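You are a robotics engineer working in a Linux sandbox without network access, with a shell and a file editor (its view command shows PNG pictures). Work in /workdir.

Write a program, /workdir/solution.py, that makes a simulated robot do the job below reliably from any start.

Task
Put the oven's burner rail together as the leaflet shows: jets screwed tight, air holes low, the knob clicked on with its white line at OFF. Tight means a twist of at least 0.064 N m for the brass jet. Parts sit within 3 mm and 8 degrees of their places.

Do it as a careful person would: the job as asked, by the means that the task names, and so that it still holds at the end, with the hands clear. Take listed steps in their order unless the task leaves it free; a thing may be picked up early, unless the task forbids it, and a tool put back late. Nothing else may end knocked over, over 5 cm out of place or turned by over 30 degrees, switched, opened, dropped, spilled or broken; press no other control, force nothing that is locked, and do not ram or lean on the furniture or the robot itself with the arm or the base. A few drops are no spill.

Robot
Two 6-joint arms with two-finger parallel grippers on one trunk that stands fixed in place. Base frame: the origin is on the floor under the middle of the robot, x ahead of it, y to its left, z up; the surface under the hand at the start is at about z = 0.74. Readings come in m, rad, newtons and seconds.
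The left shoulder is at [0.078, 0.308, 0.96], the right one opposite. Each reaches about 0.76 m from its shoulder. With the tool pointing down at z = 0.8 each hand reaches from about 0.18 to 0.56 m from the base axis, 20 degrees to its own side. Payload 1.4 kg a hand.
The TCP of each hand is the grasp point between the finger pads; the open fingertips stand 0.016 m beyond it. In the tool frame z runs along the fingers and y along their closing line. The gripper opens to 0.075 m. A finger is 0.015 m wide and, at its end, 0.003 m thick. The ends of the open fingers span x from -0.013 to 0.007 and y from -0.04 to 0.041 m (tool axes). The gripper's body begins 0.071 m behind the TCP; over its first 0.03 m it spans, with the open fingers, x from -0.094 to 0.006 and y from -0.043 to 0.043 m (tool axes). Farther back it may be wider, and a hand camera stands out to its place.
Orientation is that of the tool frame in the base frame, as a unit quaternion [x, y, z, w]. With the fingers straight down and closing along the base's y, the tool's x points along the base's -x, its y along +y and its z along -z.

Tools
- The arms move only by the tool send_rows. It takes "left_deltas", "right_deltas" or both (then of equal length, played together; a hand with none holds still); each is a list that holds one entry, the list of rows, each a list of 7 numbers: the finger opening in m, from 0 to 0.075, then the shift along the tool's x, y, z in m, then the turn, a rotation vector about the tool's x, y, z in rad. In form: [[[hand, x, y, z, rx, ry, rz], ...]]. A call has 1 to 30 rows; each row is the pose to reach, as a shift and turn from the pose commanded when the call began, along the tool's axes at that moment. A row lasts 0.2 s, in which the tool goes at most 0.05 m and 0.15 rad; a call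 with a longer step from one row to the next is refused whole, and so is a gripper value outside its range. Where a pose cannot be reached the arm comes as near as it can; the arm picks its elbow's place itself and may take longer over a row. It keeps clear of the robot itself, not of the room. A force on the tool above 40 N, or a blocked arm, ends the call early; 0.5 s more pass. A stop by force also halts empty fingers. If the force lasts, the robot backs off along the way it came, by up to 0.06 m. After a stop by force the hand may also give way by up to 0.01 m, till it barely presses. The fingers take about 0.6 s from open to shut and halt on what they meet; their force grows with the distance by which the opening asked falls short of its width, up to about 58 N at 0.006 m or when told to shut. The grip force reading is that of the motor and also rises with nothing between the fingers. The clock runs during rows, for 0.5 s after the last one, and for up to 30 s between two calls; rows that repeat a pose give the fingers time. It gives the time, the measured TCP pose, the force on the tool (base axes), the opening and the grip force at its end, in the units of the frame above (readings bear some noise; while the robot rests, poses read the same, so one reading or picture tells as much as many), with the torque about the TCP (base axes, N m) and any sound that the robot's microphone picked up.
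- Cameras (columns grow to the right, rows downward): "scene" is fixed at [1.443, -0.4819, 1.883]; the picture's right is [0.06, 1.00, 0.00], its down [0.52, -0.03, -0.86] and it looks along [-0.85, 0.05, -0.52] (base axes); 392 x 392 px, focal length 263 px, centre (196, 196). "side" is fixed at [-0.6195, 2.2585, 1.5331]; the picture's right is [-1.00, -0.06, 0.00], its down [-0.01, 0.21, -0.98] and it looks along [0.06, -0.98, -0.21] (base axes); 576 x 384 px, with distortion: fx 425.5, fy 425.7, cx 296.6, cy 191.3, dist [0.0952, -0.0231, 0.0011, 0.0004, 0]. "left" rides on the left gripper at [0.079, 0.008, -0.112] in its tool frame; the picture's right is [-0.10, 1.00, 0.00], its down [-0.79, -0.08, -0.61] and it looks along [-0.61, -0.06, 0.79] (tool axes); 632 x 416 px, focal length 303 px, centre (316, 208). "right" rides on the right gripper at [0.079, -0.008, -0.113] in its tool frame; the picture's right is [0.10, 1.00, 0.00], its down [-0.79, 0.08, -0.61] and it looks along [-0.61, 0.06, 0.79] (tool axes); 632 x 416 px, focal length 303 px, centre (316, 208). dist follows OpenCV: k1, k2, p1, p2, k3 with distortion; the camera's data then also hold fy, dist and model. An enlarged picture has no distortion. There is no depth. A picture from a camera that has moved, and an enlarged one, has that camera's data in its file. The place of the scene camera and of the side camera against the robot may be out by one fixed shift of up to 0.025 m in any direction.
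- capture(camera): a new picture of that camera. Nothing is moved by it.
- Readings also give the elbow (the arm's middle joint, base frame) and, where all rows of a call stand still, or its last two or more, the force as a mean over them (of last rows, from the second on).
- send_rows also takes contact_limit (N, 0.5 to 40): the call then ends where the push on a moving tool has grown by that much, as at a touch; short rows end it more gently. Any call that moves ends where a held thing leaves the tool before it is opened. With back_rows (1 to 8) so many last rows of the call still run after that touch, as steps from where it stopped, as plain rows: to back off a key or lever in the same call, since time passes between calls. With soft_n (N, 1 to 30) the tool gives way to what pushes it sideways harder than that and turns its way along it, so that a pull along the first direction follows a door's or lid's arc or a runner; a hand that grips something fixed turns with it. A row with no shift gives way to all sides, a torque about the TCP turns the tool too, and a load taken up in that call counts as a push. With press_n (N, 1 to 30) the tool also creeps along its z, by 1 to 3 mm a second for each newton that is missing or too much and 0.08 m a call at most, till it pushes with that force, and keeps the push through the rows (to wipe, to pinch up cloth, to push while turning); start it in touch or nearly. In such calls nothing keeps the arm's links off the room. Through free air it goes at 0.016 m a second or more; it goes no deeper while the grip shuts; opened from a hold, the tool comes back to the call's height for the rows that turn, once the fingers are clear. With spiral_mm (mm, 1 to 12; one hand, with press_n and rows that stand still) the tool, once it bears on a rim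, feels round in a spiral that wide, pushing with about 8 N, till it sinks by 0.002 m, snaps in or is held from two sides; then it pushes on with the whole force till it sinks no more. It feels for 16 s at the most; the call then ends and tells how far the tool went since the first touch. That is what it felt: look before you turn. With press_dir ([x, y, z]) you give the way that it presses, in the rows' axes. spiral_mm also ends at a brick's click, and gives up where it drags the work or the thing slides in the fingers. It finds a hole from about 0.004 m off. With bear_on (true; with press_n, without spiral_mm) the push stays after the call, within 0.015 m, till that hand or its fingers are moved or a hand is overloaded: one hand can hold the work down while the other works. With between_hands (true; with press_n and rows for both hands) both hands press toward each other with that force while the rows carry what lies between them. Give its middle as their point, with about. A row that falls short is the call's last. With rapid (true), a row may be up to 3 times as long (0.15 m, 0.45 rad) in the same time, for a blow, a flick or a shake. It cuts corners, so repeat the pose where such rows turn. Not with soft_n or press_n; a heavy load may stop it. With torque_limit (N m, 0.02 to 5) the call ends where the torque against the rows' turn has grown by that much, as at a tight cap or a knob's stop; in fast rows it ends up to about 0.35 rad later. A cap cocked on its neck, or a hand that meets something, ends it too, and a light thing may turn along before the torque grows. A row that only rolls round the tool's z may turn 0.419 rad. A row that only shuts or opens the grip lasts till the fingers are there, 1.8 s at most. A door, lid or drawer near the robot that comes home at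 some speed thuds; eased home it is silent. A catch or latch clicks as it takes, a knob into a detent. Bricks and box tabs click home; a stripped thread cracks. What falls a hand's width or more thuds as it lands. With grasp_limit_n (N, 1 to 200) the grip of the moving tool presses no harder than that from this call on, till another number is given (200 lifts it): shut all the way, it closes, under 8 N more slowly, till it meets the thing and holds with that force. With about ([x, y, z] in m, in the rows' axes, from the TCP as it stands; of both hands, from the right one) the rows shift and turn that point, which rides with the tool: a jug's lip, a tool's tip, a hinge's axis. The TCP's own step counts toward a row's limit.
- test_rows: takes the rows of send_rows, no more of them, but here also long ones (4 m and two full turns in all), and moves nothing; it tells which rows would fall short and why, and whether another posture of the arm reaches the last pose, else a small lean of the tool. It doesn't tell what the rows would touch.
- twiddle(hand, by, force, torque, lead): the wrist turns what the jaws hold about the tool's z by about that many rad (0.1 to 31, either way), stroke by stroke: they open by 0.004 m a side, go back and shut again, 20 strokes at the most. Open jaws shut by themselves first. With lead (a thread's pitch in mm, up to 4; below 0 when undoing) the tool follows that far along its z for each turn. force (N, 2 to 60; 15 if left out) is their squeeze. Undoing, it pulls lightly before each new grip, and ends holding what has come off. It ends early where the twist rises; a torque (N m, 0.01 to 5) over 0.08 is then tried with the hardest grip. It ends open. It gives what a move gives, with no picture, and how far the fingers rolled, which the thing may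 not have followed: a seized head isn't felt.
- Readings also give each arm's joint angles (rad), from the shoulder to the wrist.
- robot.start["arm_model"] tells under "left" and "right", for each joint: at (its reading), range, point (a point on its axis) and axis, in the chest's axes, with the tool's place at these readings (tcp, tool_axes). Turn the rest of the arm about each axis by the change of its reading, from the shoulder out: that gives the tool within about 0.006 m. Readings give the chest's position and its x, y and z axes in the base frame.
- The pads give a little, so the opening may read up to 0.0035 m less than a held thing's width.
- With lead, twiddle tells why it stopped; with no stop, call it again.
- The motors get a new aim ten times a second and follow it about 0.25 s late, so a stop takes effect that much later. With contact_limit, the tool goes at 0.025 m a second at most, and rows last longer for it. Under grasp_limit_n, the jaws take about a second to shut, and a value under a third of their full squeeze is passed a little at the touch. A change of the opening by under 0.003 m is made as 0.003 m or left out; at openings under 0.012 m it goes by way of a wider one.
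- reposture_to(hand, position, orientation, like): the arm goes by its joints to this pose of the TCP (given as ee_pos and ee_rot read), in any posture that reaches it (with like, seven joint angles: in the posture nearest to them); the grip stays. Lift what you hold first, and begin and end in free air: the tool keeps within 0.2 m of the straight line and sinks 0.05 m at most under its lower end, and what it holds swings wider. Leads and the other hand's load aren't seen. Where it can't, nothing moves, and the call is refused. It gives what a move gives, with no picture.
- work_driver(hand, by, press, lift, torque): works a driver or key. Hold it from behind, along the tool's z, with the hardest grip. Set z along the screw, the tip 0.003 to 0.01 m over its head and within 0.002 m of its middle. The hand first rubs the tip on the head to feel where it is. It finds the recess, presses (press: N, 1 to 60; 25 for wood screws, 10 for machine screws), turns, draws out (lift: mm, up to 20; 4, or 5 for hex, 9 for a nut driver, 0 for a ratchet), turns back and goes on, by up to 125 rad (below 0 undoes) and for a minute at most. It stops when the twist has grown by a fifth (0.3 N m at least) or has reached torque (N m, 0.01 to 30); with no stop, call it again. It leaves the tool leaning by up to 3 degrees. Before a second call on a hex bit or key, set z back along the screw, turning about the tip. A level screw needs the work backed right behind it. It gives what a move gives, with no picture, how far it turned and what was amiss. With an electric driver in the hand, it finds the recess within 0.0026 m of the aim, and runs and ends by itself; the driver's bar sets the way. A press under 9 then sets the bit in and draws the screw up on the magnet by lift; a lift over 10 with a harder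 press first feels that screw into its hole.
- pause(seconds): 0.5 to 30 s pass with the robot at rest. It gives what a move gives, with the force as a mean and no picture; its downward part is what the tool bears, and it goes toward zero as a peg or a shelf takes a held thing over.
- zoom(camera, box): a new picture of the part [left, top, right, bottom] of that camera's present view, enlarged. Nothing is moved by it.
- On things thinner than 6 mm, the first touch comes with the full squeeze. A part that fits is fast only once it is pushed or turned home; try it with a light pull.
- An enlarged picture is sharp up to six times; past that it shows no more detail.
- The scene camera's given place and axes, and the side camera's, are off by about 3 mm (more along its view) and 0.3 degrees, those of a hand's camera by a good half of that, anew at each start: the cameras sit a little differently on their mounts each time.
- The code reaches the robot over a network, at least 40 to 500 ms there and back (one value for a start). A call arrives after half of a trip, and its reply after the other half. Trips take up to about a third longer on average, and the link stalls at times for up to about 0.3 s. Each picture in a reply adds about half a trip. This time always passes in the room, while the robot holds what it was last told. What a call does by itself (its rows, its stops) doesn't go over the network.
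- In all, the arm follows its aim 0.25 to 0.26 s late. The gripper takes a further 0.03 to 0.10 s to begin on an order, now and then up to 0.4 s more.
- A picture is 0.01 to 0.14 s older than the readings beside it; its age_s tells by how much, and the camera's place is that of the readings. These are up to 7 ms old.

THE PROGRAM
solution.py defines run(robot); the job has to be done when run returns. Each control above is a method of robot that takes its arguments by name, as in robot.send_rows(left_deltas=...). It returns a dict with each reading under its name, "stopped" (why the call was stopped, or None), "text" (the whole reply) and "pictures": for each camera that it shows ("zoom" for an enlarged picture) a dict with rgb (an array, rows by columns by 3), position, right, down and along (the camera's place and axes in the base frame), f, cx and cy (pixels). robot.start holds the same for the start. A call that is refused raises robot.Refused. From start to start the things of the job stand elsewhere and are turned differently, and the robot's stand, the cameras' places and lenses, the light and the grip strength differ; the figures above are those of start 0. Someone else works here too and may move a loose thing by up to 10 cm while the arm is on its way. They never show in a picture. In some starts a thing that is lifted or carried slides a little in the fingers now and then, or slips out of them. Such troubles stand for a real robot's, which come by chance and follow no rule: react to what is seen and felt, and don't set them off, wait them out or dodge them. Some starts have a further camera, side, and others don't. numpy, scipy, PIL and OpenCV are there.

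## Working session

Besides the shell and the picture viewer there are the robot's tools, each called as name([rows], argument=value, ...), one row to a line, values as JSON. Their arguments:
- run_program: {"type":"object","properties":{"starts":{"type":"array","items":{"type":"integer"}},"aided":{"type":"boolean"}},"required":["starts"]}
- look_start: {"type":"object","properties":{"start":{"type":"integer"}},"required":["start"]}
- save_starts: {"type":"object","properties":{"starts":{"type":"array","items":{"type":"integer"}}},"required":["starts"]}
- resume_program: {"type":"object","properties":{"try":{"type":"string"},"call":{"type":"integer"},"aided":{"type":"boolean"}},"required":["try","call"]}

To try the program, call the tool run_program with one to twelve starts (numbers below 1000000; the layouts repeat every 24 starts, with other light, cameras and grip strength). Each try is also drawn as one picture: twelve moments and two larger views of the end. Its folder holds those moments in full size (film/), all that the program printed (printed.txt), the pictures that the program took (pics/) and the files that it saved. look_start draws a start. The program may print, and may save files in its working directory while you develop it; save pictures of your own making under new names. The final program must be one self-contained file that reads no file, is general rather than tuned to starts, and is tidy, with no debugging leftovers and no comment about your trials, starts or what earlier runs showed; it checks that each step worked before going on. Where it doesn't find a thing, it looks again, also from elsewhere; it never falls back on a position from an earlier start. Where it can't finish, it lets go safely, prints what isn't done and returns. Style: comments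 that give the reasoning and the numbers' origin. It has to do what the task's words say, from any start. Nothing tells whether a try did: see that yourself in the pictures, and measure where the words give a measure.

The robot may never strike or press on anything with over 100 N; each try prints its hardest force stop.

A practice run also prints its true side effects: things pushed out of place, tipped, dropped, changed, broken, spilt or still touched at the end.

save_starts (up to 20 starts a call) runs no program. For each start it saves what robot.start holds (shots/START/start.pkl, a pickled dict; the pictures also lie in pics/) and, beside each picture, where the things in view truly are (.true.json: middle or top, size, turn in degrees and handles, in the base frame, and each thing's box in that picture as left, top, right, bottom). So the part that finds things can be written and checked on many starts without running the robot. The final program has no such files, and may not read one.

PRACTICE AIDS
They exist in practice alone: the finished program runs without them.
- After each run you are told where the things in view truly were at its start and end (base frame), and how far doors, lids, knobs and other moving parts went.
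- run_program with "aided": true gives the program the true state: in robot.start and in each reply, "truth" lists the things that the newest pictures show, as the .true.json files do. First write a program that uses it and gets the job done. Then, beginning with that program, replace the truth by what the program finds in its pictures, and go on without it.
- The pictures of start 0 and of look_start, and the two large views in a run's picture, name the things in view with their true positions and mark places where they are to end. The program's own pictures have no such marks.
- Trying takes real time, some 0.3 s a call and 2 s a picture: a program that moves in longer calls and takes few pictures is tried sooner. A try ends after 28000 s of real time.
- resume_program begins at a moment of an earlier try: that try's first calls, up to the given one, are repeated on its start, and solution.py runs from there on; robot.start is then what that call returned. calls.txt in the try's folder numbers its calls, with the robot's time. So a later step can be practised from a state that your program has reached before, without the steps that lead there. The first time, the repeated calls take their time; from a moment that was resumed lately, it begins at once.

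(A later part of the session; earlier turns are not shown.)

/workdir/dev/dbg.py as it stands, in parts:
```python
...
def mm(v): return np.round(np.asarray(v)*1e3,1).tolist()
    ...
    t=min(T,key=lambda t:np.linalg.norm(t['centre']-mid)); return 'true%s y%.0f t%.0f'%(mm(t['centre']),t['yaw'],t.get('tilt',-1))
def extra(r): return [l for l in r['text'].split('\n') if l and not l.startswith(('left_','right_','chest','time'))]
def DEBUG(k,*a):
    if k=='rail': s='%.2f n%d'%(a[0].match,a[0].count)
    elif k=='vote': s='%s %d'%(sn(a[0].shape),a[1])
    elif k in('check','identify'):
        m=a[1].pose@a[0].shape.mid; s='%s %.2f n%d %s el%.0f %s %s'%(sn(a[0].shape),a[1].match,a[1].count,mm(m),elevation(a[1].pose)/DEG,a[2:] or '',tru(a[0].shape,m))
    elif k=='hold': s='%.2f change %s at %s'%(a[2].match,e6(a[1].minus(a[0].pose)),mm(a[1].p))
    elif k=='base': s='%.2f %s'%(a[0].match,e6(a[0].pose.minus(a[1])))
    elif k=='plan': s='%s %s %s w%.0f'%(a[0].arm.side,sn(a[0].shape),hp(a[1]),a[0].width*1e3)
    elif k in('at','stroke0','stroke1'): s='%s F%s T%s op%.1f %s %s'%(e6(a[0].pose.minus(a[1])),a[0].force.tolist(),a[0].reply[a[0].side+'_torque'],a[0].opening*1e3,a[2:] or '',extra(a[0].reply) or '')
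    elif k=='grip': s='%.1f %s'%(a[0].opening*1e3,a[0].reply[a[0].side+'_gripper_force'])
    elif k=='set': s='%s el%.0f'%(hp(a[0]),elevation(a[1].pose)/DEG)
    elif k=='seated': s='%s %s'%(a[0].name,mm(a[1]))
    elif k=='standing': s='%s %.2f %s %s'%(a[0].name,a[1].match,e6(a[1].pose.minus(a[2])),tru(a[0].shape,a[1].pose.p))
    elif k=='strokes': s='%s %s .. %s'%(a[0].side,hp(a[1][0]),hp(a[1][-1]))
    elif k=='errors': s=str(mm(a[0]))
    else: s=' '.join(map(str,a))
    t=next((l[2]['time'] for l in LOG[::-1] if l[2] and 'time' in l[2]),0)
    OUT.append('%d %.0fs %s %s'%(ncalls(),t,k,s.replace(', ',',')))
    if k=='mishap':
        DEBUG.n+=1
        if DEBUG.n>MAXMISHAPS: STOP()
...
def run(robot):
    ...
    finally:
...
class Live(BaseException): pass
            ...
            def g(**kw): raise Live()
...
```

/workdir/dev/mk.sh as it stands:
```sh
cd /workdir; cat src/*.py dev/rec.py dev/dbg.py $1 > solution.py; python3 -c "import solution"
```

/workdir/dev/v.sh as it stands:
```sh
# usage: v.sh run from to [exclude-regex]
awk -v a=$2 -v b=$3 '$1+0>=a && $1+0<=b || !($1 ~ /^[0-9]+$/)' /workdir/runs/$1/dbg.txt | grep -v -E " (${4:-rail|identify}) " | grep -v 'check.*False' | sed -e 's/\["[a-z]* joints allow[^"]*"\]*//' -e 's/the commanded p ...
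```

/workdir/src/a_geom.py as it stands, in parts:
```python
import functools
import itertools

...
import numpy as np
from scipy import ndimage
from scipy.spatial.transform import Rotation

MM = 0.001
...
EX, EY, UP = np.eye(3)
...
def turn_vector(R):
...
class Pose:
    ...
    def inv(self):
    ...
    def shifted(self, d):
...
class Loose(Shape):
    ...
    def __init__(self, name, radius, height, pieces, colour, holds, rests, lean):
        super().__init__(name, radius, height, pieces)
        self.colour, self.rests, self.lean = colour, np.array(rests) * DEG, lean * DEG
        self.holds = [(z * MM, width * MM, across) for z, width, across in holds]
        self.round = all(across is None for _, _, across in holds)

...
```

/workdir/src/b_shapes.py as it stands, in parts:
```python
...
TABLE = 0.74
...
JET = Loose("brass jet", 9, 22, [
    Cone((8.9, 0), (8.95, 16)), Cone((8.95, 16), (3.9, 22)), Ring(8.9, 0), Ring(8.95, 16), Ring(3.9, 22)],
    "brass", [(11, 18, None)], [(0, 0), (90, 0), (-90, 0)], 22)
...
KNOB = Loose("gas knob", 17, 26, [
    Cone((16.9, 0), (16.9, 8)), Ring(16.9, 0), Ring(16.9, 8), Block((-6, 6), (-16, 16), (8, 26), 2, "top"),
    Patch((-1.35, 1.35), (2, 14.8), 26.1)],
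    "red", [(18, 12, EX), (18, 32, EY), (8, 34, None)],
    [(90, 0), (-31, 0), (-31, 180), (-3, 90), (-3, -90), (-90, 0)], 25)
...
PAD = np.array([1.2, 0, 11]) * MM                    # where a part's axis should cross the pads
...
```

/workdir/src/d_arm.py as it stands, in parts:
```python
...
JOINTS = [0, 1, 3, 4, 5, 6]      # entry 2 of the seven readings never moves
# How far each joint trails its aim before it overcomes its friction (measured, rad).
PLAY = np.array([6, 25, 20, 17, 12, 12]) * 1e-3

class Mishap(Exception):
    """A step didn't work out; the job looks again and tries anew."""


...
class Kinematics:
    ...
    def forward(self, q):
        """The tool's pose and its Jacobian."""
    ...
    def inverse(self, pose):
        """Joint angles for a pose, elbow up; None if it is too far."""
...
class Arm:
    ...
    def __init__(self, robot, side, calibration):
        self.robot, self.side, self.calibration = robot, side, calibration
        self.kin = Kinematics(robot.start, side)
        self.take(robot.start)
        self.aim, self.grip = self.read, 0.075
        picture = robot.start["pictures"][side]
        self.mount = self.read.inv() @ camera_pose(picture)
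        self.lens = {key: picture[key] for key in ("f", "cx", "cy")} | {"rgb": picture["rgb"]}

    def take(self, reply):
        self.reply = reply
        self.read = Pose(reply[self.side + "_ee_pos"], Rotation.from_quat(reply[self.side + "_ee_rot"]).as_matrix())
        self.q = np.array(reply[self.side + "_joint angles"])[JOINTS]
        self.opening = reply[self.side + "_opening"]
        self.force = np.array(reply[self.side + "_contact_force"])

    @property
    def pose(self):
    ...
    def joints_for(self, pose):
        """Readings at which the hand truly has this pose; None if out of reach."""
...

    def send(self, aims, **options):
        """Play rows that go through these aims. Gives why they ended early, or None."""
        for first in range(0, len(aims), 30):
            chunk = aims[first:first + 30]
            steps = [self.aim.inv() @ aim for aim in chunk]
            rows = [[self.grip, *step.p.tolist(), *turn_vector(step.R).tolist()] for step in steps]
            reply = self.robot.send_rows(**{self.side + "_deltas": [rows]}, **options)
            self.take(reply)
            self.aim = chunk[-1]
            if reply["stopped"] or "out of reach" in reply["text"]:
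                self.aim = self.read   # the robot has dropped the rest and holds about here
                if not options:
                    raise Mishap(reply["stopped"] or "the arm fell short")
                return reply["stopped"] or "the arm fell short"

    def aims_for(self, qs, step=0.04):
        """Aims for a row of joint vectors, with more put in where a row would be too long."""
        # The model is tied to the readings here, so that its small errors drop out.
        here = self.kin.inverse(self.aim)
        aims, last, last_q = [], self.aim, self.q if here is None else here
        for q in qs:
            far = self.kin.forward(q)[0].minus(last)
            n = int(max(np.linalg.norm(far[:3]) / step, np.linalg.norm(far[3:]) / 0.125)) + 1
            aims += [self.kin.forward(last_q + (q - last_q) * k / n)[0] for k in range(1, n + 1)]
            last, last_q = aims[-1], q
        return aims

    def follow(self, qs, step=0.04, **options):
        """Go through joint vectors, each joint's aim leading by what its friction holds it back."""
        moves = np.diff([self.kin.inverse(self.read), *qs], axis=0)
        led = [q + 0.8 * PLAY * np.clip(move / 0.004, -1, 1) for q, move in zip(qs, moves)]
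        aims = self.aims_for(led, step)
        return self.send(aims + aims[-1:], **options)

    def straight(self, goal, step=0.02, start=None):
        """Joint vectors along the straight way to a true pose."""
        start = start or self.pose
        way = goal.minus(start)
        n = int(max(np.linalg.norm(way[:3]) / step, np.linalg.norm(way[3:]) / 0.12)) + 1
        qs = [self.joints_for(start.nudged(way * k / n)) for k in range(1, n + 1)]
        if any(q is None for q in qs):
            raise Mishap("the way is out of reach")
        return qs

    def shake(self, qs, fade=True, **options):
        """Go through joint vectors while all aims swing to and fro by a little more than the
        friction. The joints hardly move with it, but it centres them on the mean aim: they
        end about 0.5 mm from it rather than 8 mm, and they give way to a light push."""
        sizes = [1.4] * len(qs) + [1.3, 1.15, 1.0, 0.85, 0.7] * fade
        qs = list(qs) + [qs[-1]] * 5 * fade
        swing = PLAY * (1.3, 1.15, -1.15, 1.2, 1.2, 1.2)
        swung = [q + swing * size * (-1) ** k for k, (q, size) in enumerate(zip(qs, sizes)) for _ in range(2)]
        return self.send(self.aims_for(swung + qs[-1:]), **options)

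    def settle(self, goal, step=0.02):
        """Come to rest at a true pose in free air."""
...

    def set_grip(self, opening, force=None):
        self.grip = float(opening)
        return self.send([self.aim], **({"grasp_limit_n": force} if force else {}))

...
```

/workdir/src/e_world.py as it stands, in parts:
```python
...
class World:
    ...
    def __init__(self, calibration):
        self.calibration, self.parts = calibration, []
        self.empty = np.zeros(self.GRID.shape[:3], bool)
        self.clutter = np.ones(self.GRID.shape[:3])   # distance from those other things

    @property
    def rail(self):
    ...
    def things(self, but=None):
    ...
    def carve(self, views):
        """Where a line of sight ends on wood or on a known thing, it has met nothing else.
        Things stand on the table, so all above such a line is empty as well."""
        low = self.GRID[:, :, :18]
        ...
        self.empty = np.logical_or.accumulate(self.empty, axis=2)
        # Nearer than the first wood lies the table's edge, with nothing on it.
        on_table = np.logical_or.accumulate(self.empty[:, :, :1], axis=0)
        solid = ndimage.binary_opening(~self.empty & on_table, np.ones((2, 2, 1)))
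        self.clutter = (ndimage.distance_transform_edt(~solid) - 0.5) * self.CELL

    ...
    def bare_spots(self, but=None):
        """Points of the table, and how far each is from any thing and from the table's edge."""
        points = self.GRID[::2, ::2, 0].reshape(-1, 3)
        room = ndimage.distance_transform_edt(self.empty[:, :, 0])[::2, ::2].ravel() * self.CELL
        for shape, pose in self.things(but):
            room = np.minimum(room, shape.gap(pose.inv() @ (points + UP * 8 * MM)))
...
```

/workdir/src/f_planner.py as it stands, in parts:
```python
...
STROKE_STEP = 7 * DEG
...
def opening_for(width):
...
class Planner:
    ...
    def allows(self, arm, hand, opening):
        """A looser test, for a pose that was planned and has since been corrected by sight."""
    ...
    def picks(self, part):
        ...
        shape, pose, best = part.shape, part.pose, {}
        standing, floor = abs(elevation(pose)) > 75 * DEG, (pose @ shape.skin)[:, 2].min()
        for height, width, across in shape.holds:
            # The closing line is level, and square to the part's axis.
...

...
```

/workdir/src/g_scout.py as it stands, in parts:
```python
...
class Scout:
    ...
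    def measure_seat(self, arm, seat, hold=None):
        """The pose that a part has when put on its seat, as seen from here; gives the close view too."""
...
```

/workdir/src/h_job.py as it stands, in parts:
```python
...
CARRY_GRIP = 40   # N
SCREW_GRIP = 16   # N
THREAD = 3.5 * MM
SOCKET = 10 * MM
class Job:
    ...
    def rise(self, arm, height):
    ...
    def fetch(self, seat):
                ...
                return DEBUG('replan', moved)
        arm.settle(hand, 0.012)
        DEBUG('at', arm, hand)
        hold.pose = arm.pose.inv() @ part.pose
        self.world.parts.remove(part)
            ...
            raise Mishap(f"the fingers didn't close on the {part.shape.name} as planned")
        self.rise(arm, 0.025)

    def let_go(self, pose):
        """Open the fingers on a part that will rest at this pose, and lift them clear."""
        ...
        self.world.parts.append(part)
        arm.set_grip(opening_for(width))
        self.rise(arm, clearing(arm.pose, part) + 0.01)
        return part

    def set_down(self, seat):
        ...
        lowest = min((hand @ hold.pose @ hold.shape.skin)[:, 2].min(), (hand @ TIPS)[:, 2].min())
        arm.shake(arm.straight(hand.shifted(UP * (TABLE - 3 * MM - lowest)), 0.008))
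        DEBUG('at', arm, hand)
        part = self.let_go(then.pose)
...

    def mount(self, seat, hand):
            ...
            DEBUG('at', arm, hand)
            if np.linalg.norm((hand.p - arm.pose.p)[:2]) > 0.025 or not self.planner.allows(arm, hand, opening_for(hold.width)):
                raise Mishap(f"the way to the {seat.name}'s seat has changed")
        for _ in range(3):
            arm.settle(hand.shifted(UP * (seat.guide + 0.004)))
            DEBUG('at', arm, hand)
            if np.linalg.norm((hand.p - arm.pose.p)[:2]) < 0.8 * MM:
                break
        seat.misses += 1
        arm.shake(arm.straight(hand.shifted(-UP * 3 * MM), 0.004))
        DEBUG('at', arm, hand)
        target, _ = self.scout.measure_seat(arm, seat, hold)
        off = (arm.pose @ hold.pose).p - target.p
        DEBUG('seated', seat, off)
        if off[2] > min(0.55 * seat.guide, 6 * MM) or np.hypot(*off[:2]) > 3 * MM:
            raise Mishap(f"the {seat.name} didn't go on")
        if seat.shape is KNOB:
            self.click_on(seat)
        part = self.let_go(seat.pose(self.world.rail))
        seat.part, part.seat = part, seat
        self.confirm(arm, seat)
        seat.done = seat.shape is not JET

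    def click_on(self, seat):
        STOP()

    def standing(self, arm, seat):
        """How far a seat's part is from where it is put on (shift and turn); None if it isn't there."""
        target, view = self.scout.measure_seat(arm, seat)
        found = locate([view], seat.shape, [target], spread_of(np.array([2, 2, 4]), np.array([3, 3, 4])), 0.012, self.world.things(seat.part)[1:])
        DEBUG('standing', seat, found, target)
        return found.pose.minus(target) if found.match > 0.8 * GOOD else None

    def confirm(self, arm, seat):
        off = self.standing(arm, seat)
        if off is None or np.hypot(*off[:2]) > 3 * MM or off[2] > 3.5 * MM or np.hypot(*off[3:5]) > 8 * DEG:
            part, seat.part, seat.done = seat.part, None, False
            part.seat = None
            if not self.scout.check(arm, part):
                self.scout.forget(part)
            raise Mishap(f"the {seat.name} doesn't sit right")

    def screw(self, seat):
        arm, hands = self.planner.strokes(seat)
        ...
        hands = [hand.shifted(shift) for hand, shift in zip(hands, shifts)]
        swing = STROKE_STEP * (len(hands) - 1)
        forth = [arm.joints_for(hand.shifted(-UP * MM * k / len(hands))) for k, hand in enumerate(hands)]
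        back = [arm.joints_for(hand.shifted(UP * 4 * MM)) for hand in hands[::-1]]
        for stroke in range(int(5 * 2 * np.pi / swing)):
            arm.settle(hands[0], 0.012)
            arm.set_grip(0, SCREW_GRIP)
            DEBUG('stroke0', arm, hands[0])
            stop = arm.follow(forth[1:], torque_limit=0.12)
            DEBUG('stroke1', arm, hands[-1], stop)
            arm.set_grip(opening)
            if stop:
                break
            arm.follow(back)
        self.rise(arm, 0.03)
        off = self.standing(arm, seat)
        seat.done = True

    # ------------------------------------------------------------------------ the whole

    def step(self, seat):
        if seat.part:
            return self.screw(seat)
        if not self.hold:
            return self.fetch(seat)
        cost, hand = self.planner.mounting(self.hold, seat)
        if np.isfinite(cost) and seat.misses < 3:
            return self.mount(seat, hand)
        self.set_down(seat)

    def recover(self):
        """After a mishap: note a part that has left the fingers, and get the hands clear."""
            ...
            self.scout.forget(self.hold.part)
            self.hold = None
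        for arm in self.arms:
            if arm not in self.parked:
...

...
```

```bash
cd /workdir; cp -r src /tmp/src_021; python3 - <<'E'
import re
def sub(f,a,b,n=1):
    s=open(f).read(); assert s.count(a)>=1,(f,a); open(f,'w').write(s.replace(a,b) if n==0 else s.replace(a,b,n))
def between(f,a,b,new):
    s=open(f).read(); i=s.index(a); j=s.index(b,i); open(f,'w').write(s[:i]+new+s[j:])
f='src/d_arm.py'
between(f,"# How far each joint trails","\n\nclass Mishap",'''# Measured on the arm: the joints' springs (N m/rad); how far each joint trails its aim before it
# overcomes its friction, and how far it sags (rad), with the hand 0.3 m and 0.6 m from the shoulder.
STIFFNESS = np.array([80, 80, 80, 10, 10, 10])
PLAY = np.array([[5, 17, 14, 10, 10, 9], [6, 25, 18, 15, 12, 10]]) * 1e-3
SAG = np.array([[0, 2.5, 3.5, -1, 0, 0], [0, 3.3, 6.5, -1, 0, 0]]) * 1e-3
# A shake's first swing, in units of the play. Signs and sizes are such that the TCP stays nearly still.
SWING = np.array([2.3, 1.85, -2.4, 2.4, 2.3, 2.3])
''')
sub(f,"        self.aim, self.grip = self.read, 0.075\n","        self.aim, self.grip = self.read, 0.075\n        self.load, self.trim = 0.0, np.zeros(6)   # weight in the fingers (N); what SAG has been seen to leave out\n")
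sub(f,'''        self.force = np.array(reply[self.side + "_contact_force"])
''','''        self.force = np.array(reply[self.side + "_contact_force"])
        self.torque = np.array(reply[self.side + "_torque"])
''')
between(f,"    def send(self","    def aims_for",'''    def send(self, aims, **options):
        """Play rows that go through these aims. Gives whether the torque limit ended them."""
        for first in range(0, len(aims), 30):
            chunk = aims[first:first + 30]
            steps = [self.aim.inv() @ aim for aim in chunk]
            rows = [[self.grip, *step.p.tolist(), *turn_vector(step.R).tolist()] for step in steps]
            try:
                reply = self.robot.send_rows(**{self.side + "_deltas": [rows]}, **options)
            except self.robot.Refused as refusal:
                raise Mishap(f"rows were refused: {refusal}") from None
            self.take(reply)
            self.aim = chunk[-1]
            stop = reply["stopped"] or "out of reach" in reply["text"] and "the arm fell short"
            if stop:
                self.aim_anew()
                if "torque grew" in stop:
                    return True
                raise Mishap(stop)
        return False

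    def aim_anew(self):
        """Rows count from the robot's aim, and after a stop that lies some degrees from the
        reading. A move to where the hand already is makes it known again."""
        self.aim = self.read
        with contextlib.suppress(self.robot.Refused):
            self.take(self.robot.reposture_to(hand=self.side, position=self.read.p.tolist(), like=self.reply[self.side + "_joint angles"],
                                              orientation=Rotation.from_matrix(self.read.R).as_quat().tolist()))

''')
between(f,"    def follow(self","    def straight",'''    def braced(self, q, push=0.0):
        """The joints' aims that hold them at q while the pads push down with a force (N), and
        their play there. An aim that merely lay lower would swing the soft wrist aside."""
        pose, J = self.kin.forward(q)
        far = np.clip(np.linalg.norm((pose.p - self.kin.base)[:2]) / 0.3 - 1, 0, 1)
        force = UP * (self.load - push)
        lead = J.T @ np.r_[force, np.cross(pose.R @ PAD, force)] / STIFFNESS
        return q + lead - self.trim - (1 - far, far) @ SAG, (1 - far, far) @ PLAY

    def follow(self, qs, **options):
        """Go through joint vectors, each joint's aim leading by what its friction holds it back."""
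        moves = np.diff([self.kin.inverse(self.read), *qs], axis=0)
        aims = self.aims_for([q + 0.85 * play * np.clip(move / 0.004, -1, 1) for (q, play), move in zip(map(self.braced, qs), moves)])
        return self.send(aims + aims[-1:], **options)

''')
between(f,"    def shake(self","    def set_grip",'''    def settle(self, goal, across=np.inf, height=np.inf):
        """Come to rest at a true pose in free air; try again while more than across or height (m) off.
        Friction would leave the hand up to 10 mm short. Aims that swing to and fro by a little more
        than the play, and less each time, centre the joints to about a millimetre."""
        for _ in range(4):
            *way, q = self.straight(goal, 0.012)
            aim, play = self.braced(q)
            swings = [aim + play * (SWING + (1.15 * np.sign(SWING) - SWING) * k / 7) * (-1) ** k for k in range(8) for _ in range(2)]
            self.send(self.aims_for([self.braced(x)[0] for x in way] + [aim, *swings, aim]))
            off = self.pose.p - goal.p
            DEBUG('settle', self, goal, q)
            self.trim += 0.25 * np.clip(self.kin.inverse(self.read) - q, -0.02, 0.02)
            if np.hypot(*off[:2]) < across and abs(off[2]) < height:
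                break

    def press(self, stages):
        """Push down through stages of (true pose, force in N). The shake lets the joints give way to
        whatever guides the part. The push is taken off at the end, so nothing springs when the fingers open."""
        qs = []
        for pose, push in stages:
            aim, play = self.braced(self.straight(pose)[-1], push)
            qs += [aim + 0.85 * play * SWING * sign for sign in (1, 1, -1, -1)]
        rest = self.braced(self.straight(pose)[-1])[0]
        self.send(self.aims_for([*qs, aim, aim, rest, rest]))

''')
sub('src/a_geom.py',"import functools\n","import contextlib\nimport functools\n")

f='src/e_world.py'
between(f,"        # Nearer than the first wood","        self.clutter = (ndimage",'''        # Nearer or farther right than all the things, the table soon ends, and floor would pass for clutter.
        points = np.concatenate([pose @ shape.skin for shape, pose in self.things()])[:, :2]
        inward = (self.GRID[..., :2] > np.minimum(points.min(0), self.rail.p[:2] - (0, 0.25))).all(-1)
        solid = ndimage.binary_opening(~self.empty & inward, np.ones((2, 2, 1)))
        self.table = Delaunay(points)
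''')
sub(f,"        self.clutter = np.ones(self.GRID.shape[:3])   # distance from those other things\n","        self.clutter = np.ones(self.GRID.shape[:3])   # distance from those other things\n        self.table = None   # the hull of where the things first stood, which is table for sure\n")
between(f,'        """Points of the table, and how far',"        for shape, pose in self.things(but)",'''        """Points of the table, and how far each is from any thing."""
        points = self.GRID[::2, ::2, 0].reshape(-1, 3)
        room = self.clutter[::2, ::2, 0].ravel() * (self.table.find_simplex(points[:, :2]) >= 0)
''')
sub('src/a_geom.py',"from scipy import ndimage\n","from scipy import ndimage\nfrom scipy.spatial import Delaunay\n")
f='src/f_planner.py'
sub(f,"(pose @ shape.skin)[:, 2].min()\n","max((pose @ shape.skin)[:, 2].min(), TABLE)\n")

f='src/h_job.py'
sub(f,"SCREW_GRIP = 16   # N","SCREW_GRIP = 38   # N\nTIGHT = 0.064\nTWIST_FRICTION = 0.13")
sub(f,"        arm.settle(hand, 0.012)\n        DEBUG('at', arm, hand)\n","        arm.settle(hand, 2.5 * MM, 2.2 * MM)\n")
sub(f,"        self.rise(arm, 0.025)\n","        arm.load = part.shape.weight\n        self.rise(arm, 0.025)\n")
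sub(f,"        arm.set_grip(opening_for(width))\n","        arm.load = 0.0\n        arm.set_grip(opening_for(width))\n")
sub(f,"            self.hold = None\n        for arm","            self.hold.arm.load, self.hold = 0.0, None\n        for arm")
sub(f,"        arm.shake(arm.straight(hand.shifted(UP * (TABLE - 3 * MM - lowest)), 0.008))\n","        arm.press([(hand.shifted(UP * (TABLE + gap * MM - lowest)), push) for gap, push in ((12, 0), (4, 0), (-1, 0.5))])\n")
between(f,"            DEBUG('at', arm, hand)\n            if np.linalg.norm((hand.p","    def standing",'''            if np.linalg.norm((hand.p - arm.pose.p)[:2]) > 0.025 or not self.planner.allows(arm, hand, opening_for(hold.width)):
                raise Mishap(f"the way to the {seat.name}'s seat has changed")
        seat.misses += 1
        for _ in range(3):
            arm.settle(hand.shifted(UP * (seat.guide + 0.005)), 0.8 * MM)
            # Down into the chamfer, then a light push, and only then the rest of the way.
            arm.press([(hand.shifted(UP * (seat.guide * share + gap * MM)), push)
                       for share, gap, push in ((1, 1, 0), (1, -2, 0), (1, -2, 1.5), (1, -2, 3), (0.5, -1, 3), (0, 0, 3))])
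            DEBUG('at', arm, hand)
            target, _ = self.scout.measure_seat(arm, seat, hold)
            hand = target @ spin @ hold.pose.inv()
            off = (arm.pose @ hold.pose).p - target.p
            DEBUG('seated', seat, off)
            if off[2] < min(0.55 * seat.guide, 6 * MM) and np.hypot(*off[:2]) < 3 * MM:
                break
            if not self.planner.allows(arm, hand, opening_for(hold.width)):
                raise Mishap(f"the {seat.name} has slipped in the fingers")
            self.rise(arm, max(seat.guide - off[2], 0) + 0.006)
        else:
            raise Mishap(f"the {seat.name} didn't go on")
        if seat.shape is KNOB:
            self.click_on(seat, hand)
        seat.done = seat.shape is not JET
        part = self.let_go(seat.pose(self.world.rail))
        seat.part, part.seat = part, seat
        self.confirm(arm, seat)

    def click_on(self, seat, hand):
        arm = self.hold.arm
        for force in (10, 18, 28):
            arm.press([(hand, force * share) for share in (0.4, 0.8, 1)])
            DEBUG('at', arm, hand)
            heard = "click" in arm.reply["text"]
            target, _ = self.scout.measure_seat(arm, seat, self.hold)
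            DEBUG('seated', seat, (arm.pose @ self.hold.pose).p - target.p)
            if heard:
                return
        raise Mishap("the knob didn't click")

''')
between(f,"        swing = STROKE_STEP","    # ------------------------------------------------------------------------ the whole",'''        forth = [arm.joints_for(hand.shifted(-UP * MM * k / len(hands))) for k, hand in enumerate(hands)]
        start, trim, resisted = hands[0], np.zeros(3), False
        # The thread takes three turns; five allow for strokes that slip.
        for _ in range(int(5 * 2 * np.pi / STROKE_STEP / (len(hands) - 1)) + 2):
            off = arm.pose.p - start.p
            if np.hypot(*off[:2]) > 4.5 * MM or abs(off[2]) > 3.5 * MM:
                arm.settle(start, 3 * MM, 3 * MM)
            arm.set_grip(0, SCREW_GRIP)
            DEBUG('stroke0', arm, start)
            if abs(arm.opening - 2 * JET.radius) > 4 * MM:
                raise Mishap(f"the fingers missed the {seat.name}")
            # Once a stroke has met resistance, a short one without a limit tightens and measures the twist.
            resisted = arm.follow(forth[1:4]) if resisted else arm.follow(forth[1:], torque_limit=0.15)
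            DEBUG('stroke1', arm, hands[-1], resisted)
            tight = not resisted and arm.torque[2] - TWIST_FRICTION > 1.2 * TIGHT
            arm.set_grip(opening)
            if tight:
                break
            reached = np.argmin(np.linalg.norm(forth - arm.q, axis=1))
            arm.follow([arm.joints_for(hands[k].shifted(trim + UP * min(k, 3) * MM)) for k in range(reached, -1, -1)])
            # The way back ends about as far off each time, so that is allowed for.
            trim = np.clip(trim + 0.6 * (start.p - arm.pose.p), -8 * MM, 8 * MM)
        self.rise(arm, 0.03)
        off = self.confirm(arm, seat)
        if not tight or off[2] > -0.4 * THREAD:
            raise Mishap(f"the {seat.name} isn't down and tight")
        seat.done = True

''')
sub(f,'''            raise Mishap(f"the {seat.name} doesn't sit right")\n''','''            raise Mishap(f"the {seat.name} doesn't sit right")\n        return off\n''')
sub(f,"THREAD = 3.5 * MM","THREAD = 3.8 * MM")
sub('src/a_geom.py',"self.colour, self.rests, self.lean =","self.weight = 0.0\n        self.colour, self.rests, self.lean =")
f='dev/dbg.py'
sub(f,"    elif k=='grip'","""    elif k=='settle':
        A=a[0]; J=A.kin.forward(a[2])[1]; g=-J[2]/STIFFNESS; e=A.kin.inverse(A.read)-a[2]+A.trim
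        s='%s w%.2f op%.0f'%(mm(A.pose.p-a[1].p),A.load+g@e/(g@g),A.opening*1e3)
    elif k=='grip'""")
sub(f,"if l and not l.startswith(('left_','right_','chest','time'))]","if l and not l.startswith(('left_','right_','chest','time','stops so far')) and 'joints allow' not in l]")
E
cat > dev/e15.py <<'E'
def main(robot):
    job=Job(robot); s=job.seats; job.seats=[s[9],s[0],s[3],s[6],s[1],s[4],s[7]]; job.run()
E
sh dev/mk.sh dev/e15.py; grep -n "shake\|step=" src/*.py | head
```

```text
src/d_arm.py:11:# A shake's first swing, in units of the play. Signs and sizes are such that the TCP stays nearly still.
src/d_arm.py:195:    def aims_for(self, qs, step=0.04):
src/d_arm.py:222:    def straight(self, goal, step=0.02, start=None):
src/d_arm.py:248:        """Push down through stages of (true pose, force in N). The shake lets the joints give way to
```

run_program(starts=[55,62,50,59,65,57], aided=true)

```text
start 55: the program ran to its end; ended at 489 s after 190 calls; force stops 0; side effects: ob knob is still touched; picture: runs/028_start55/film.png
truly, at the start (base frame, m): burner rail middle [0.625, 0.267, 0.763], turned -91.0 degrees; long mixer tube middle [0.501, 0.278, 0.777], turned 152.0 degrees; large burner head middle [0.594, -0.018, 0.753], turned 87.0 degrees; short mixer tube middle [0.396, 0.47, 0.765], turned -46.0 degrees; small burner head middle [0.407, -0.011, 0.753], turned 119.0 degrees; long mixer tube middle [0.399, 0.24, 0.777], turned 11.0 degrees; large burner head middle [0.474, 0.097, 0.753], turned 18.0 degrees; brass jet middle [0.49, 0.497, 0.749], turned -119.0 degrees; brass jet middle [0.444, 0.401, 0.749], turned -122.0 degrees; brass jet middle [0.503, 0.18, 0.749], turned -59.0 degrees; gas knob middle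 [0.385, 0.099, 0.753], turned -92.0 degrees
truly, at the end (base frame, m): burner rail middle [0.592, 0.287, 0.763], turned -106.0 degrees; long mixer tube middle [0.501, 0.278, 0.777], turned 152.0 degrees; large burner head middle [0.594, -0.018, 0.753], turned 87.0 degrees; short mixer tube middle [0.396, 0.47, 0.765], turned -46.0 degrees; small burner head middle [0.407, -0.011, 0.753], turned 119.0 degrees; long mixer tube middle [0.399, 0.24, 0.777], turned 11.0 degrees; large burner head middle [0.474, 0.097, 0.753], turned 18.0 degrees; gas knob middle [0.581, 0.231, 0.816], turned -94.0 degrees; leaflet middle [0.812, 0.198, 0.873], turned -92.0 degrees; coal grate middle [0.661, 0.655, 0.751], turned -90.0 degrees; grill bar middle [0.465, 0.655, 0.75], turned -90.0 degrees
halt at 190
mishaps 7 wall 779

start 62: the program ran to its end; ended at 466 s after 212 calls; force stops 0; side effects: ob knob is still touched; picture: runs/028_start62/film.png
truly, at the start (base frame, m): burner rail middle [0.45, 0.215, 0.763], turned -91.0 degrees; long mixer tube middle [0.397, 0.456, 0.777], turned -22.0 degrees; large burner head middle [0.279, -0.063, 0.753], turned -166.0 degrees; short mixer tube middle [0.34, 0.141, 0.765], turned -93.0 degrees; small burner head middle [0.317, -0.156, 0.753], turned 19.0 degrees; long mixer tube middle [0.225, 0.279, 0.777], turned -70.0 degrees; large burner head middle [0.484, -0.061, 0.753], turned 62.0 degrees; brass jet middle [0.347, 0.393, 0.749], turned -2.0 degrees; brass jet middle [0.302, 0.242, 0.749], turned -7.0 degrees; brass jet middle [0.349, 0.226, 0.749], turned -136.0 degrees; gas knob middle [0.247, 0.137, 0.753], turned -61.0 degrees; leaflet middle [0.651, 0.2, 0.873], turned -88.0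 degrees; grill bar middle [0.315, 0.605, 0.75], turned -90.0 degrees
truly, at the end (base frame, m): burner rail middle [0.428, 0.183, 0.763], turned -89.0 degrees; long mixer tube middle [0.397, 0.456, 0.777], turned -22.0 degrees; large burner head middle [0.279, -0.063, 0.753], turned -166.0 degrees; short mixer tube middle [0.34, 0.141, 0.765], turned -93.0 degrees; small burner head middle [0.317, -0.156, 0.753], turned 19.0 degrees; long mixer tube middle [0.225, 0.279, 0.777], turned -70.0 degrees; large burner head middle [0.484, -0.061, 0.753], turned 62.0 degrees; brass jet middle [0.347, 0.393, 0.749], turned -2.0 degrees; brass jet middle [0.302, 0.242, 0.749], turned -7.0 degrees; brass jet middle [0.349, 0.226, 0.749], turned -136.0 degrees; gas knob middle [0.283, 0.119, 0.774], turned -133.0 degrees; grill bar middle [0.315, 0.605, 0.75], turned -90.0 degrees; grill bar middle [0.315, 0.655, 0.75], turned -90.0 degrees; grill bar middle [0.315, 0.705, 0.75], turned -90.0 degrees; grease cup middle [0.3, 0.8, 0.758], turned -90.0 degrees; leaflet middle [0.651, 0.2, 0.873], turned -88.0 degrees
halt at 212
mishaps 7 wall 836

start 50: the program ran to its end; ended at 609 s after 238 calls; force stops 0; side effects: ob knob is still touched; picture: runs/028_start50/film.png
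truly, at the start (base frame, m): burner rail middle [0.517, 0.227, 0.763], turned 94.0 degrees; long mixer tube middle [0.299, 0.429, 0.777], turned 148.0 degrees; large burner head middle [0.29, 0.089, 0.753], turned 145.0 degrees; short mixer tube middle [0.28, 0.488, 0.765], turned 53.0 degrees; small burner head middle [0.482, 0.006, 0.753], turned 94.0 degrees; long mixer tube middle [0.396, 0.255, 0.777], turned -140.0 degrees; large burner head middle [0.358, -0.028, 0.753], turned -64.0 degrees; brass jet middle [0.357, 0.393, 0.749], turned 46.0 degrees; brass jet middle [0.292, 0.342, 0.749], turned -95.0 degrees; brass jet middle [0.291, 0.287, 0.749], turned 46.0 degrees; gas knob middle [0.342, 0.173, 0.753], turned -155.0 degrees; grill bar middle [0.365, 0.655, 0.75], turned -90.0 degrees
truly, at the end (base frame, m): burner rail middle [0.508, 0.23, 0.763], turned 97.0 degrees; long mixer tube middle [0.299, 0.429, 0.777], turned 148.0 degrees; large burner head middle [0.29, 0.089, 0.753], turned 145.0 degrees; short mixer tube middle [0.28, 0.488, 0.765], turned 53.0 degrees; small burner head middle [0.482, 0.006, 0.753], turned 94.0 degrees; long mixer tube middle [0.396, 0.255, 0.777], turned -140.0 degrees; large burner head middle [0.358, -0.028, 0.753], turned -64.0 degrees; gas knob middle [0.538, 0.278, 0.783], turned 97.0 degrees; leaflet middle [0.709, 0.2, 0.873], turned -91.0 degrees; coal grate middle [0.561, 0.655, 0.751], turned -90.0 degrees; grill bar middle [0.365, 0.655, 0.75], turned -90.0 degrees
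halt at 238
mishaps 7 wall 990

start 59: the program ran to its end; ended at 214 s after 105 calls; force stops 0; side effects: ob knob is still touched; picture: runs/028_start59/film.png
truly, at the start (base frame, m): burner rail middle [0.429, 0.154, 0.763], turned -88.0 degrees; long mixer tube middle [0.29, 0.354, 0.777], turned 4.0 degrees; large burner head middle [0.258, 0.023, 0.753], turned 173.0 degrees; short mixer tube middle [0.279, 0.194, 0.765], turned -139.0 degrees; small burner head middle [0.275, -0.088, 0.753], turned -24.0 degrees; long mixer tube middle [0.535, 0.191, 0.777], turned -39.0 degrees; large burner head middle [0.416, -0.074, 0.753], turned -104.0 degrees; brass jet middle [0.292, 0.411, 0.749], turned 71.0 degrees; brass jet middle [0.285, 0.301, 0.749], turned 137.0 degrees; brass jet middle [0.278, 0.146, 0.749], turned -69.0 degrees; gas knob middle [0.308, 0.094, 0.753], turned -80.0 degrees; leaflet middle [0.667, 0.202, 0.873], turned -90.0 degrees; grill bar middle [0.315, 0.605, 0.75], turned -90.0 degrees
truly, at the end (base frame, m): burner rail middle [0.429, 0.154, 0.763], turned -88.0 degrees; long mixer tube middle [0.29, 0.354, 0.777], turned 4.0 degrees; large burner head middle [0.258, 0.023, 0.753], turned 173.0 degrees; short mixer tube middle [0.279, 0.194, 0.765], turned -139.0 degrees; small burner head middle [0.275, -0.088, 0.753], turned -24.0 degrees; long mixer tube middle [0.535, 0.191, 0.777], turned -39.0 degrees; large burner head middle [0.416, -0.074, 0.753], turned -104.0 degrees; brass jet middle [0.292, 0.411, 0.749], turned 71.0 degrees; brass jet middle [0.285, 0.301, 0.749], turned 137.0 degrees; brass jet middle [0.278, 0.146, 0.749], turned -69.0 degrees; gas knob middle [0.4, 0.116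, 0.918], turned -89.0 degrees; grill bar middle [0.315, 0.605, 0.75], turned -90.0 degrees; grill bar middle [0.315, 0.655, 0.75], turned -90.0 degrees; leaflet middle [0.667, 0.202, 0.873], turned -90.0 degrees; grill bar middle [0.315, 0.705, 0.75], turned -90.0 degrees; grease cup middle [0.3, 0.8, 0.758], turned -90.0 degrees
halt at 105
mishaps 7 wall 328

start 65: the program ran to its end; ended at 734 s after 273 calls; force stops 0; side effects: ob jet0 on the floor; picture: runs/028_start65/film.png
truly, at the start (base frame, m): burner rail middle [0.609, 0.179, 0.763], turned -98.0 degrees; long mixer tube middle [0.683, 0.426, 0.777], turned 93.0 degrees; large burner head middle [0.453, -0.046, 0.753], turned -54.0 degrees; short mixer tube middle [0.558, 0.396, 0.765], turned -96.0 degrees; small burner head middle [0.377, 0.09, 0.753], turned 155.0 degrees; long mixer tube middle [0.443, 0.506, 0.777], turned 94.0 degrees; large burner head middle [0.598, -0.075, 0.753], turned 38.0 degrees; brass jet middle [0.415, 0.216, 0.749], turned -130.0 degrees; brass jet middle [0.472, 0.229, 0.749], turned 9.0 degrees; brass jet middle [0.489, 0.024, 0.751], turned -120.0 degrees; gas knob middle [0.49, 0.142, 0.753], turned 174.0 degrees; grill bar middle [0.465, 0.605, 0.75], turned -90.0 degrees; grill bar middle [0.465, 0.655, 0.75], turned -90.0 degrees; grill bar middle [0.465, 0.705, 0.75], turned -90.0 degrees
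truly, at the end (base frame, m): burner rail middle [0.528, 0.284, 0.763], turned -137.0 degrees; long mixer tube middle [0.683, 0.426, 0.777], turned 93.0 degrees; large burner head middle [0.453, -0.046, 0.753], turned -54.0 degrees; short mixer tube middle [0.548, 0.409, 0.765], turned -89.0 degrees; small burner head middle [0.377, 0.09, 0.753], turned 155.0 degrees; long mixer tube middle [0.443, 0.506, 0.777], turned 94.0 degrees; large burner head middle [0.598, -0.075, 0.753], turned 38.0 degrees; brass jet middle [0.362, 0.542, 0.749], turned -72.0 degrees; brass jet middle [0.489, 0.024, 0.751], turned -120.0 degrees; gas knob middle [0.408, 0.394, 0.752], turned -167.0 degrees; grill bar middle [0.465, 0.605, 0.75], turned -90.0 degrees; grill bar middle [0.465, 0.655, 0.75], turned -90.0 degrees; grill bar middle [0.465, 0.705, 0.75], turned -90.0 degrees; coal grate middle [0.661, 0.605, 0.751], turned -90.0 degrees; grease cup middle [0.45, 0.8, 0.758], turned -90.0 degrees; leaflet middle [0.821, 0.222, 0.873], turned -90.0 degrees
CRASH                                                                       ~~~~~~~^^
  File "solution.py", line 1619, in run
    self.complete(seat)
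    ~~~~~~~~~~~~~^^^^^^
  File "solution.py", line 1612, in complete
    raise Mishap("gave up on the " + seat.name)
<run_path>.Mishap: gave up on the knob

mishaps 6 wall 1090

start 57: the program ran to its end; ended at 425 s after 176 calls; force stops 0; side effects: none; picture: runs/028_start57/film.png
truly, at the start (base frame, m): burner rail middle [0.465, 0.111, 0.763], turned -67.0 degrees; long mixer tube middle [0.424, 0.383, 0.777], turned -174.0 degrees; large burner head middle [0.296, -0.139, 0.753], turned 109.0 degrees; short mixer tube middle [0.318, 0.283, 0.765], turned 14.0 degrees; small burner head middle [0.34, -0.237, 0.753], turned 52.0 degrees; long mixer tube middle [0.543, 0.336, 0.777], turned -19.0 degrees; large burner head middle [0.433, -0.23, 0.753], turned -16.0 degrees; brass jet middle [0.297, 0.21, 0.749], turned 66.0 degrees; brass jet middle [0.297, -0.018, 0.749], turned -121.0 degrees; brass jet middle [0.314, 0.121, 0.749], turned 124.0 degrees; gas knob middle [0.367, -0.091, 0.753], turned 6.0 degrees; grill bar middle [0.365, 0.505, 0.75], turned -90.0 degrees; grill bar middle [0.365, 0.555, 0.75], turned -90.0 degrees; grill bar middle [0.365, 0.605, 0.75], turned -90.0 degrees; grease cup middle [0.35, 0.7, 0.758], turned -90.0 degrees; coal grate middle [0.561, 0.505, 0.751], turned -90.0 degrees
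truly, at the end (base frame, m): burner rail middle [0.427, 0.12, 0.763], turned -84.0 degrees; long mixer tube middle [0.424, 0.383, 0.777], turned -174.0 degrees; large burner head middle [0.296, -0.139, 0.753], turned 109.0 degrees; short mixer tube middle [0.318, 0.283, 0.765], turned 14.0 degrees; small burner head middle [0.34, -0.237, 0.753], turned 52.0 degrees; long mixer tube middle [0.543, 0.336, 0.777], turned -19.0 degrees; large burner head middle [0.433, -0.23, 0.753], turned -16.0 degrees; brass jet middle [0.297, 0.21, 0.749], turned 66.0 degrees; brass jet middle [0.314, 0.121, 0.749], turned 124.0 degrees; gas knob middle [0.396, 0.073, 0.783], turned -81.0 degrees; leaflet middle [0.717, -0.01, 0.873], turned -91.0 degrees
halt at 176
mishaps 7 wall 656
```

```bash
cd /workdir; for s in 57 62; do echo "== $s"; W=140 sh dev/v.sh 028_start$s 28 95 'rail|identify|vote|check'; done; echo == 59;  W=140 sh dev/v.sh 028_start59 28 195 'rail|identify|vote|check|settle' | head -20
```

```text
== 57
37 46s plan left gakn [355.8,-91.0,768.1] az6 t20 w32
42 67s settle [0.1,-0.2,-1.2] w0.26 op50
44 72s settle [-0.5,-0.8,0.8] w0.15 op50
45 73s grip 31.0 36.4
48 84s settle [-0.8,1.0,1.1] w-0.37 op31
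50 84s hold 0.92 change [1.3,0.5,-0.6] [0.1,-0.2,0.1] at [8.4,1.4,28.2]
53 96s settle [-0.9,0.7,0.6] w0.18 op31
55 96s hold 0.91 change [-0.0,-0.0,-0.0] [0.1,-0.0,0.1] at [8.4,1.4,28.2]
56 102s settle [2.7,-1.0,2.1] w-0.10 op31
58 102s hold 0.93 change [0.1,-0.0,0.1] [0.1,0.4,0.0] at [8.5,1.3,28.3]
59 109s settle [-0.7,0.7,-1.7] w-0.22 op31
60 113s settle [-1.9,1.2,-3.1] w0.21 op31
61 118s settle [1.3,-1.5,2.2] w0.05 op31
62 122s settle [0.2,1.3,0.1] w-0.11 op31
63 128s at [-0.7,0.3,-4.5] [0.1,0.1,-0.3] F[-1.1,1.5,-1.5] T[-0.07,-0.05,-0.03] op31.0  
65 128s hold 0.90 change [-0.1,0.0,0.3] [-0.0,0.0,0.2] at [8.4,1.4,28.5]
65 128s seated knob [-0.5,0.3,-5.1]
66 135s at [-0.1,1.6,-3.0] [-0.3,0.0,-0.3] F[-2.4,1.3,-1.8] T[-0.04,-0.08,-0.02] op31.0  
68 135s hold 0.91 change [0.0,-0.0,0.0] [0.0,0.2,-0.0] at [8.4,1.4,28.5]
68 135s seated knob [-0.5,0.4,-3.0]
69 142s at [-0.7,0.7,-4.8] [-0.3,-0.1,-0.5] F[-1.2,1.0,-2.2] T[-0.1,-0.02,-0.06] op31.0  
71 142s hold 0.89 change [-0.1,-0.0,-0.0] [0.1,-0.2,0.1] at [8.4,1.3,28.5]
71 142s seated knob [-0.5,0.3,-4.9]
72 150s at [-0.1,-0.2,-6.9] [-0.0,0.1,-0.2] F[1.2,-1.8,-1.4] T[0.05,-0.21,-0.05] op31.0  ['heard: snap']
74 150s hold 0.90 change [0.1,0.0,-0.6] [-0.2,0.7,0.0] at [8.5,1.4,27.9]
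74 150s seated knob [-0.2,0.2,-6.5]
74 150s mishap the knob didn't click
77 160s settle [-5.3,2.7,-30.4] w3.51 op31
79 160s hold 0.90 change [-0.6,-0.0,0.6] [0.0,-1.7,-0.2] at [7.8,1.4,28.5]
80 167s settle [-1.0,-0.5,-20.3] w1.97 op31
82 167s hold 0.91 change [-0.0,0.1,0.0] [-0.2,-0.1,-0.2] at [7.8,1.4,28.5]
83 173s settle [-0.1,-0.3,-16.7] w1.93 op31
84 180s at [-1.2,-0.8,-7.4] [-0.3,0.1,-0.1] F[-5.9,3.4,-9.2] T[-0.02,-0.25,0.0] op31.0  
86 180s hold 0.90 change [0.4,0.0,-0.1] [-0.0,1.1,0.1] at [8.2,1.5,28.4]
86 180s seated knob [-0.2,0.2,-6.5]
87 186s at [0.5,0.3,-6.5] [-0.2,-0.1,0.2] F[-6.1,2.8,-8.2] T[0.03,-0.31,-0.04] op31.0  
89 186s hold 0.90 change [0.3,-0.0,-0.2] [0.0,0.7,0.0] at [8.4,1.4,28.2]
89 186s seated knob [-0.2,0.2,-6.5]
90 193s at [1.0,0.8,-6.5] [-0.2,0.2,0.2] F[-1.1,-1.7,-7.4] T[-0.02,-0.59,0.02] op31.4  
92 193s hold 0.90 change [-0.1,0.1,-0.1] [-0.2,0.1,0.3] at [8.3,1.6,28.2]
92 193s seated knob [-0.2,0.2,-6.5]
93 200s at [0.4,-0.0,-6.7] [-0.3,0.0,0.1] F[-0.6,-1.4,-6.6] T[-0.19,-0.53,-0.06] op31.0  
95 200s hold 0.90 change [-0.1,-0.0,-0.2] [0.1,0.2,0.1] at [8.3,1.5,28.0]
95 200s seated knob [-0.2,0.2,-6.5]
95 200s mishap the knob didn't click
== 62
38 41s plan right gakn [241.5,126.9,769.3] az117 t35 w32
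42 57s settle [-0.1,-1.7,-1.6] w0.21 op50
44 62s settle [-0.2,-0.1,-0.9] w0.32 op50
45 63s grip 31.5 36.6
48 72s settle [-3.5,-2.4,-7.9] w0.40 op32
50 72s hold 0.86 change [-1.2,1.4,0.0] [-0.2,-0.1,-0.3] at [9.6,0.9,25.2]
51 77s settle [0.9,0.6,1.6] w0.15 op32
53 77s hold 0.75 change [-0.6,0.4,1.7] [-0.4,0.4,1.2] at [9.0,1.2,26.9]
54 83s settle [-1.4,-2.8,-3.3] w0.27 op32
55 87s settle [1.5,1.8,2.0] w0.44 op32
56 91s settle [0.8,1.2,0.2] w0.37 op32
57 95s settle [0.1,-0.7,-0.6] w0.16 op32
58 102s at [-1.0,0.8,-1.1] [0.4,-0.4,0.5] F[-2.6,-4.5,-1.3] T[0.07,-0.06,0.04] op31.5  
60 102s hold 0.73 change [0.5,-0.1,-0.4] [0.3,0.9,0.2] at [9.5,1.1,26.5]
60 102s seated knob [-0.4,1.0,-1.1]
61 108s at [-0.2,0.4,-3.0] [0.3,-0.4,0.4] F[-4.9,-4.4,-2.3] T[0.03,-0.08,0.05] op31.5  
63 108s hold 0.74 change [-0.0,0.0,-0.0] [0.3,-0.2,0.3] at [9.4,1.1,26.4]
63 108s seated knob [-0.3,1.2,-2.5]
64 114s at [0.6,0.5,-5.2] [-0.2,-0.6,0.5] F[-2.9,-2.5,-1.6] T[0.05,-0.15,0.03] op31.5  
66 114s hold 0.85 change [0.3,-0.2,-1.3] [0.5,-1.0,-0.4] at [9.7,0.9,25.1]
66 114s seated knob [0.1,0.2,-4.3]
67 121s at [0.5,1.0,-7.7] [-0.4,-0.9,0.2] F[-7.9,-7.3,-6.3] T[0.34,-0.25,-0.13] op31.2  ['heard: snap']
69 121s hold 0.87 change [-0.2,0.5,-0.6] [-1.0,1.3,0.7] at [9.5,1.4,24.5]
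69 121s seated knob [0.0,0.6,-6.4]
69 121s mishap the knob didn't click
72 130s settle [-1.4,-4.3,-30.7] w1.16 op31
74 130s hold 0.87 change [-0.6,-0.2,0.8] [0.3,-1.9,-0.3] at [9.0,1.2,25.3]
75 136s settle [-0.3,0.8,-19.1] w0.47 op31
77 136s hold 0.87 change [-0.1,-0.0,0.2] [0.1,-0.3,-0.0] at [8.8,1.2,25.5]
78 142s settle [0.0,0.7,-16.6] w-0.19 op31
79 148s at [-0.4,0.2,-7.0] [0.2,-0.4,0.0] F[-7.1,-5.6,-10.0] T[0.21,-0.05,0.0] op31.2  
81 148s hold 0.86 change [0.2,0.1,0.1] [-0.2,0.6,0.1] at [9.0,1.3,25.6]
81 148s seated knob [0.0,0.6,-6.4]
82 154s at [-0.2,0.7,-6.4] [0.5,-0.3,0.2] F[-5.5,-5.7,-8.8] T[0.22,-0.06,0.07] op31.2  
84 154s hold 0.86 change [0.1,0.0,-0.2] [-0.0,0.7,0.0] at [9.2,1.3,25.3]
84 154s seated knob [0.0,0.5,-6.3]
85 160s at [0.4,1.0,-6.5] [-0.0,-0.3,0.2] F[-5.8,-4.9,-8.3] T[0.41,-0.3,-0.11] op31.2  
87 160s hold 0.87 change [-0.4,0.0,0.1] [-0.0,-0.6,0.0] at [8.8,1.3,25.4]
87 160s seated knob [0.0,0.6,-6.4]
88 167s at [0.7,1.0,-7.4] [-0.2,-0.7,0.2] F[-6.1,-3.4,-7.5] T[0.27,-0.33,-0.12] op31.2  
90 167s hold 0.86 change [-0.5,0.1,-0.1] [-0.3,-0.2,0.2] at [8.3,1.4,25.3]
90 167s seated knob [0.0,0.7,-6.4]
90 167s mishap the knob didn't click
93 176s settle [-1.1,0.2,9.1] w0.55 op31
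95 176s hold 0.78 change [-1.2,0.2,2.1] [-0.0,-1.5,0.9] at [7.1,1.7,27.4]
== 59
30 40s plan right gakn [306.9,88.1,769.5] az99 t20 w32
37 66s grip 31.3 37.2
42 74s hold 0.90 change [0.2,0.0,0.4] [0.4,0.1,0.0] at [6.5,0.3,27.5]
45 80s hold 0.93 change [0.2,0.0,-0.1] [-0.1,0.6,0.3] at [6.7,0.3,27.4]
47 92s at [-0.7,-0.1,-5.2] [0.2,0.2,0.4] F[-2.3,-2.8,-2.2] T[0.03,-0.03,0.02] op31.3  
49 92s hold 0.90 change [0.0,-0.0,-0.2] [0.1,-0.2,-0.3] at [6.8,0.3,27.2]
49 92s seated knob [-0.2,-0.3,-4.8]
50 98s at [0.2,-0.5,-4.5] [0.0,0.2,0.4] F[-2.6,-4.5,-1.8] T[0.08,-0.05,0.05] op31.3  
52 98s hold 0.90 change [-0.0,0.0,0.0] [-0.0,-0.0,-0.0] at [6.8,0.3,27.2]
52 98s seated knob [-0.2,-0.4,-4.4]
53 104s at [0.1,-0.1,-6.0] [0.0,0.0,0.1] F[-2.3,-3.6,-3.3] T[0.05,-0.18,0.0] op31.3  ['heard: snap']
55 104s hold 0.89 change [0.2,-0.0,-0.1] [0.1,0.6,0.0] at [6.9,0.2,27.1]
55 104s seated knob [-0.1,-0.0,-6.2]
56 111s at [-0.1,-0.3,-6.9] [-0.0,0.2,0.2] F[-9.7,-9.5,-5.1] T[0.46,-0.47,-0.01] op31.3  
58 111s hold 0.90 change [-0.2,-0.0,-0.5] [0.1,0.1,-0.0] at [6.7,0.2,26.7]
58 111s seated knob [-0.1,-0.0,-6.2]
58 111s mishap the knob didn't click
63 120s hold 0.88 change [-0.3,0.0,0.3] [-0.0,-1.1,0.2] at [6.4,0.2,26.9]
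66 126s hold 0.89 change [-0.0,-0.1,0.1] [0.2,0.1,0.1] at [6.4,0.1,27.0]
68 138s at [0.0,-0.0,-6.7] [-0.1,-0.1,0.2] F[-3.5,-2.6,-7.4] T[-0.16,0.11,-0.02] op31.3  
```

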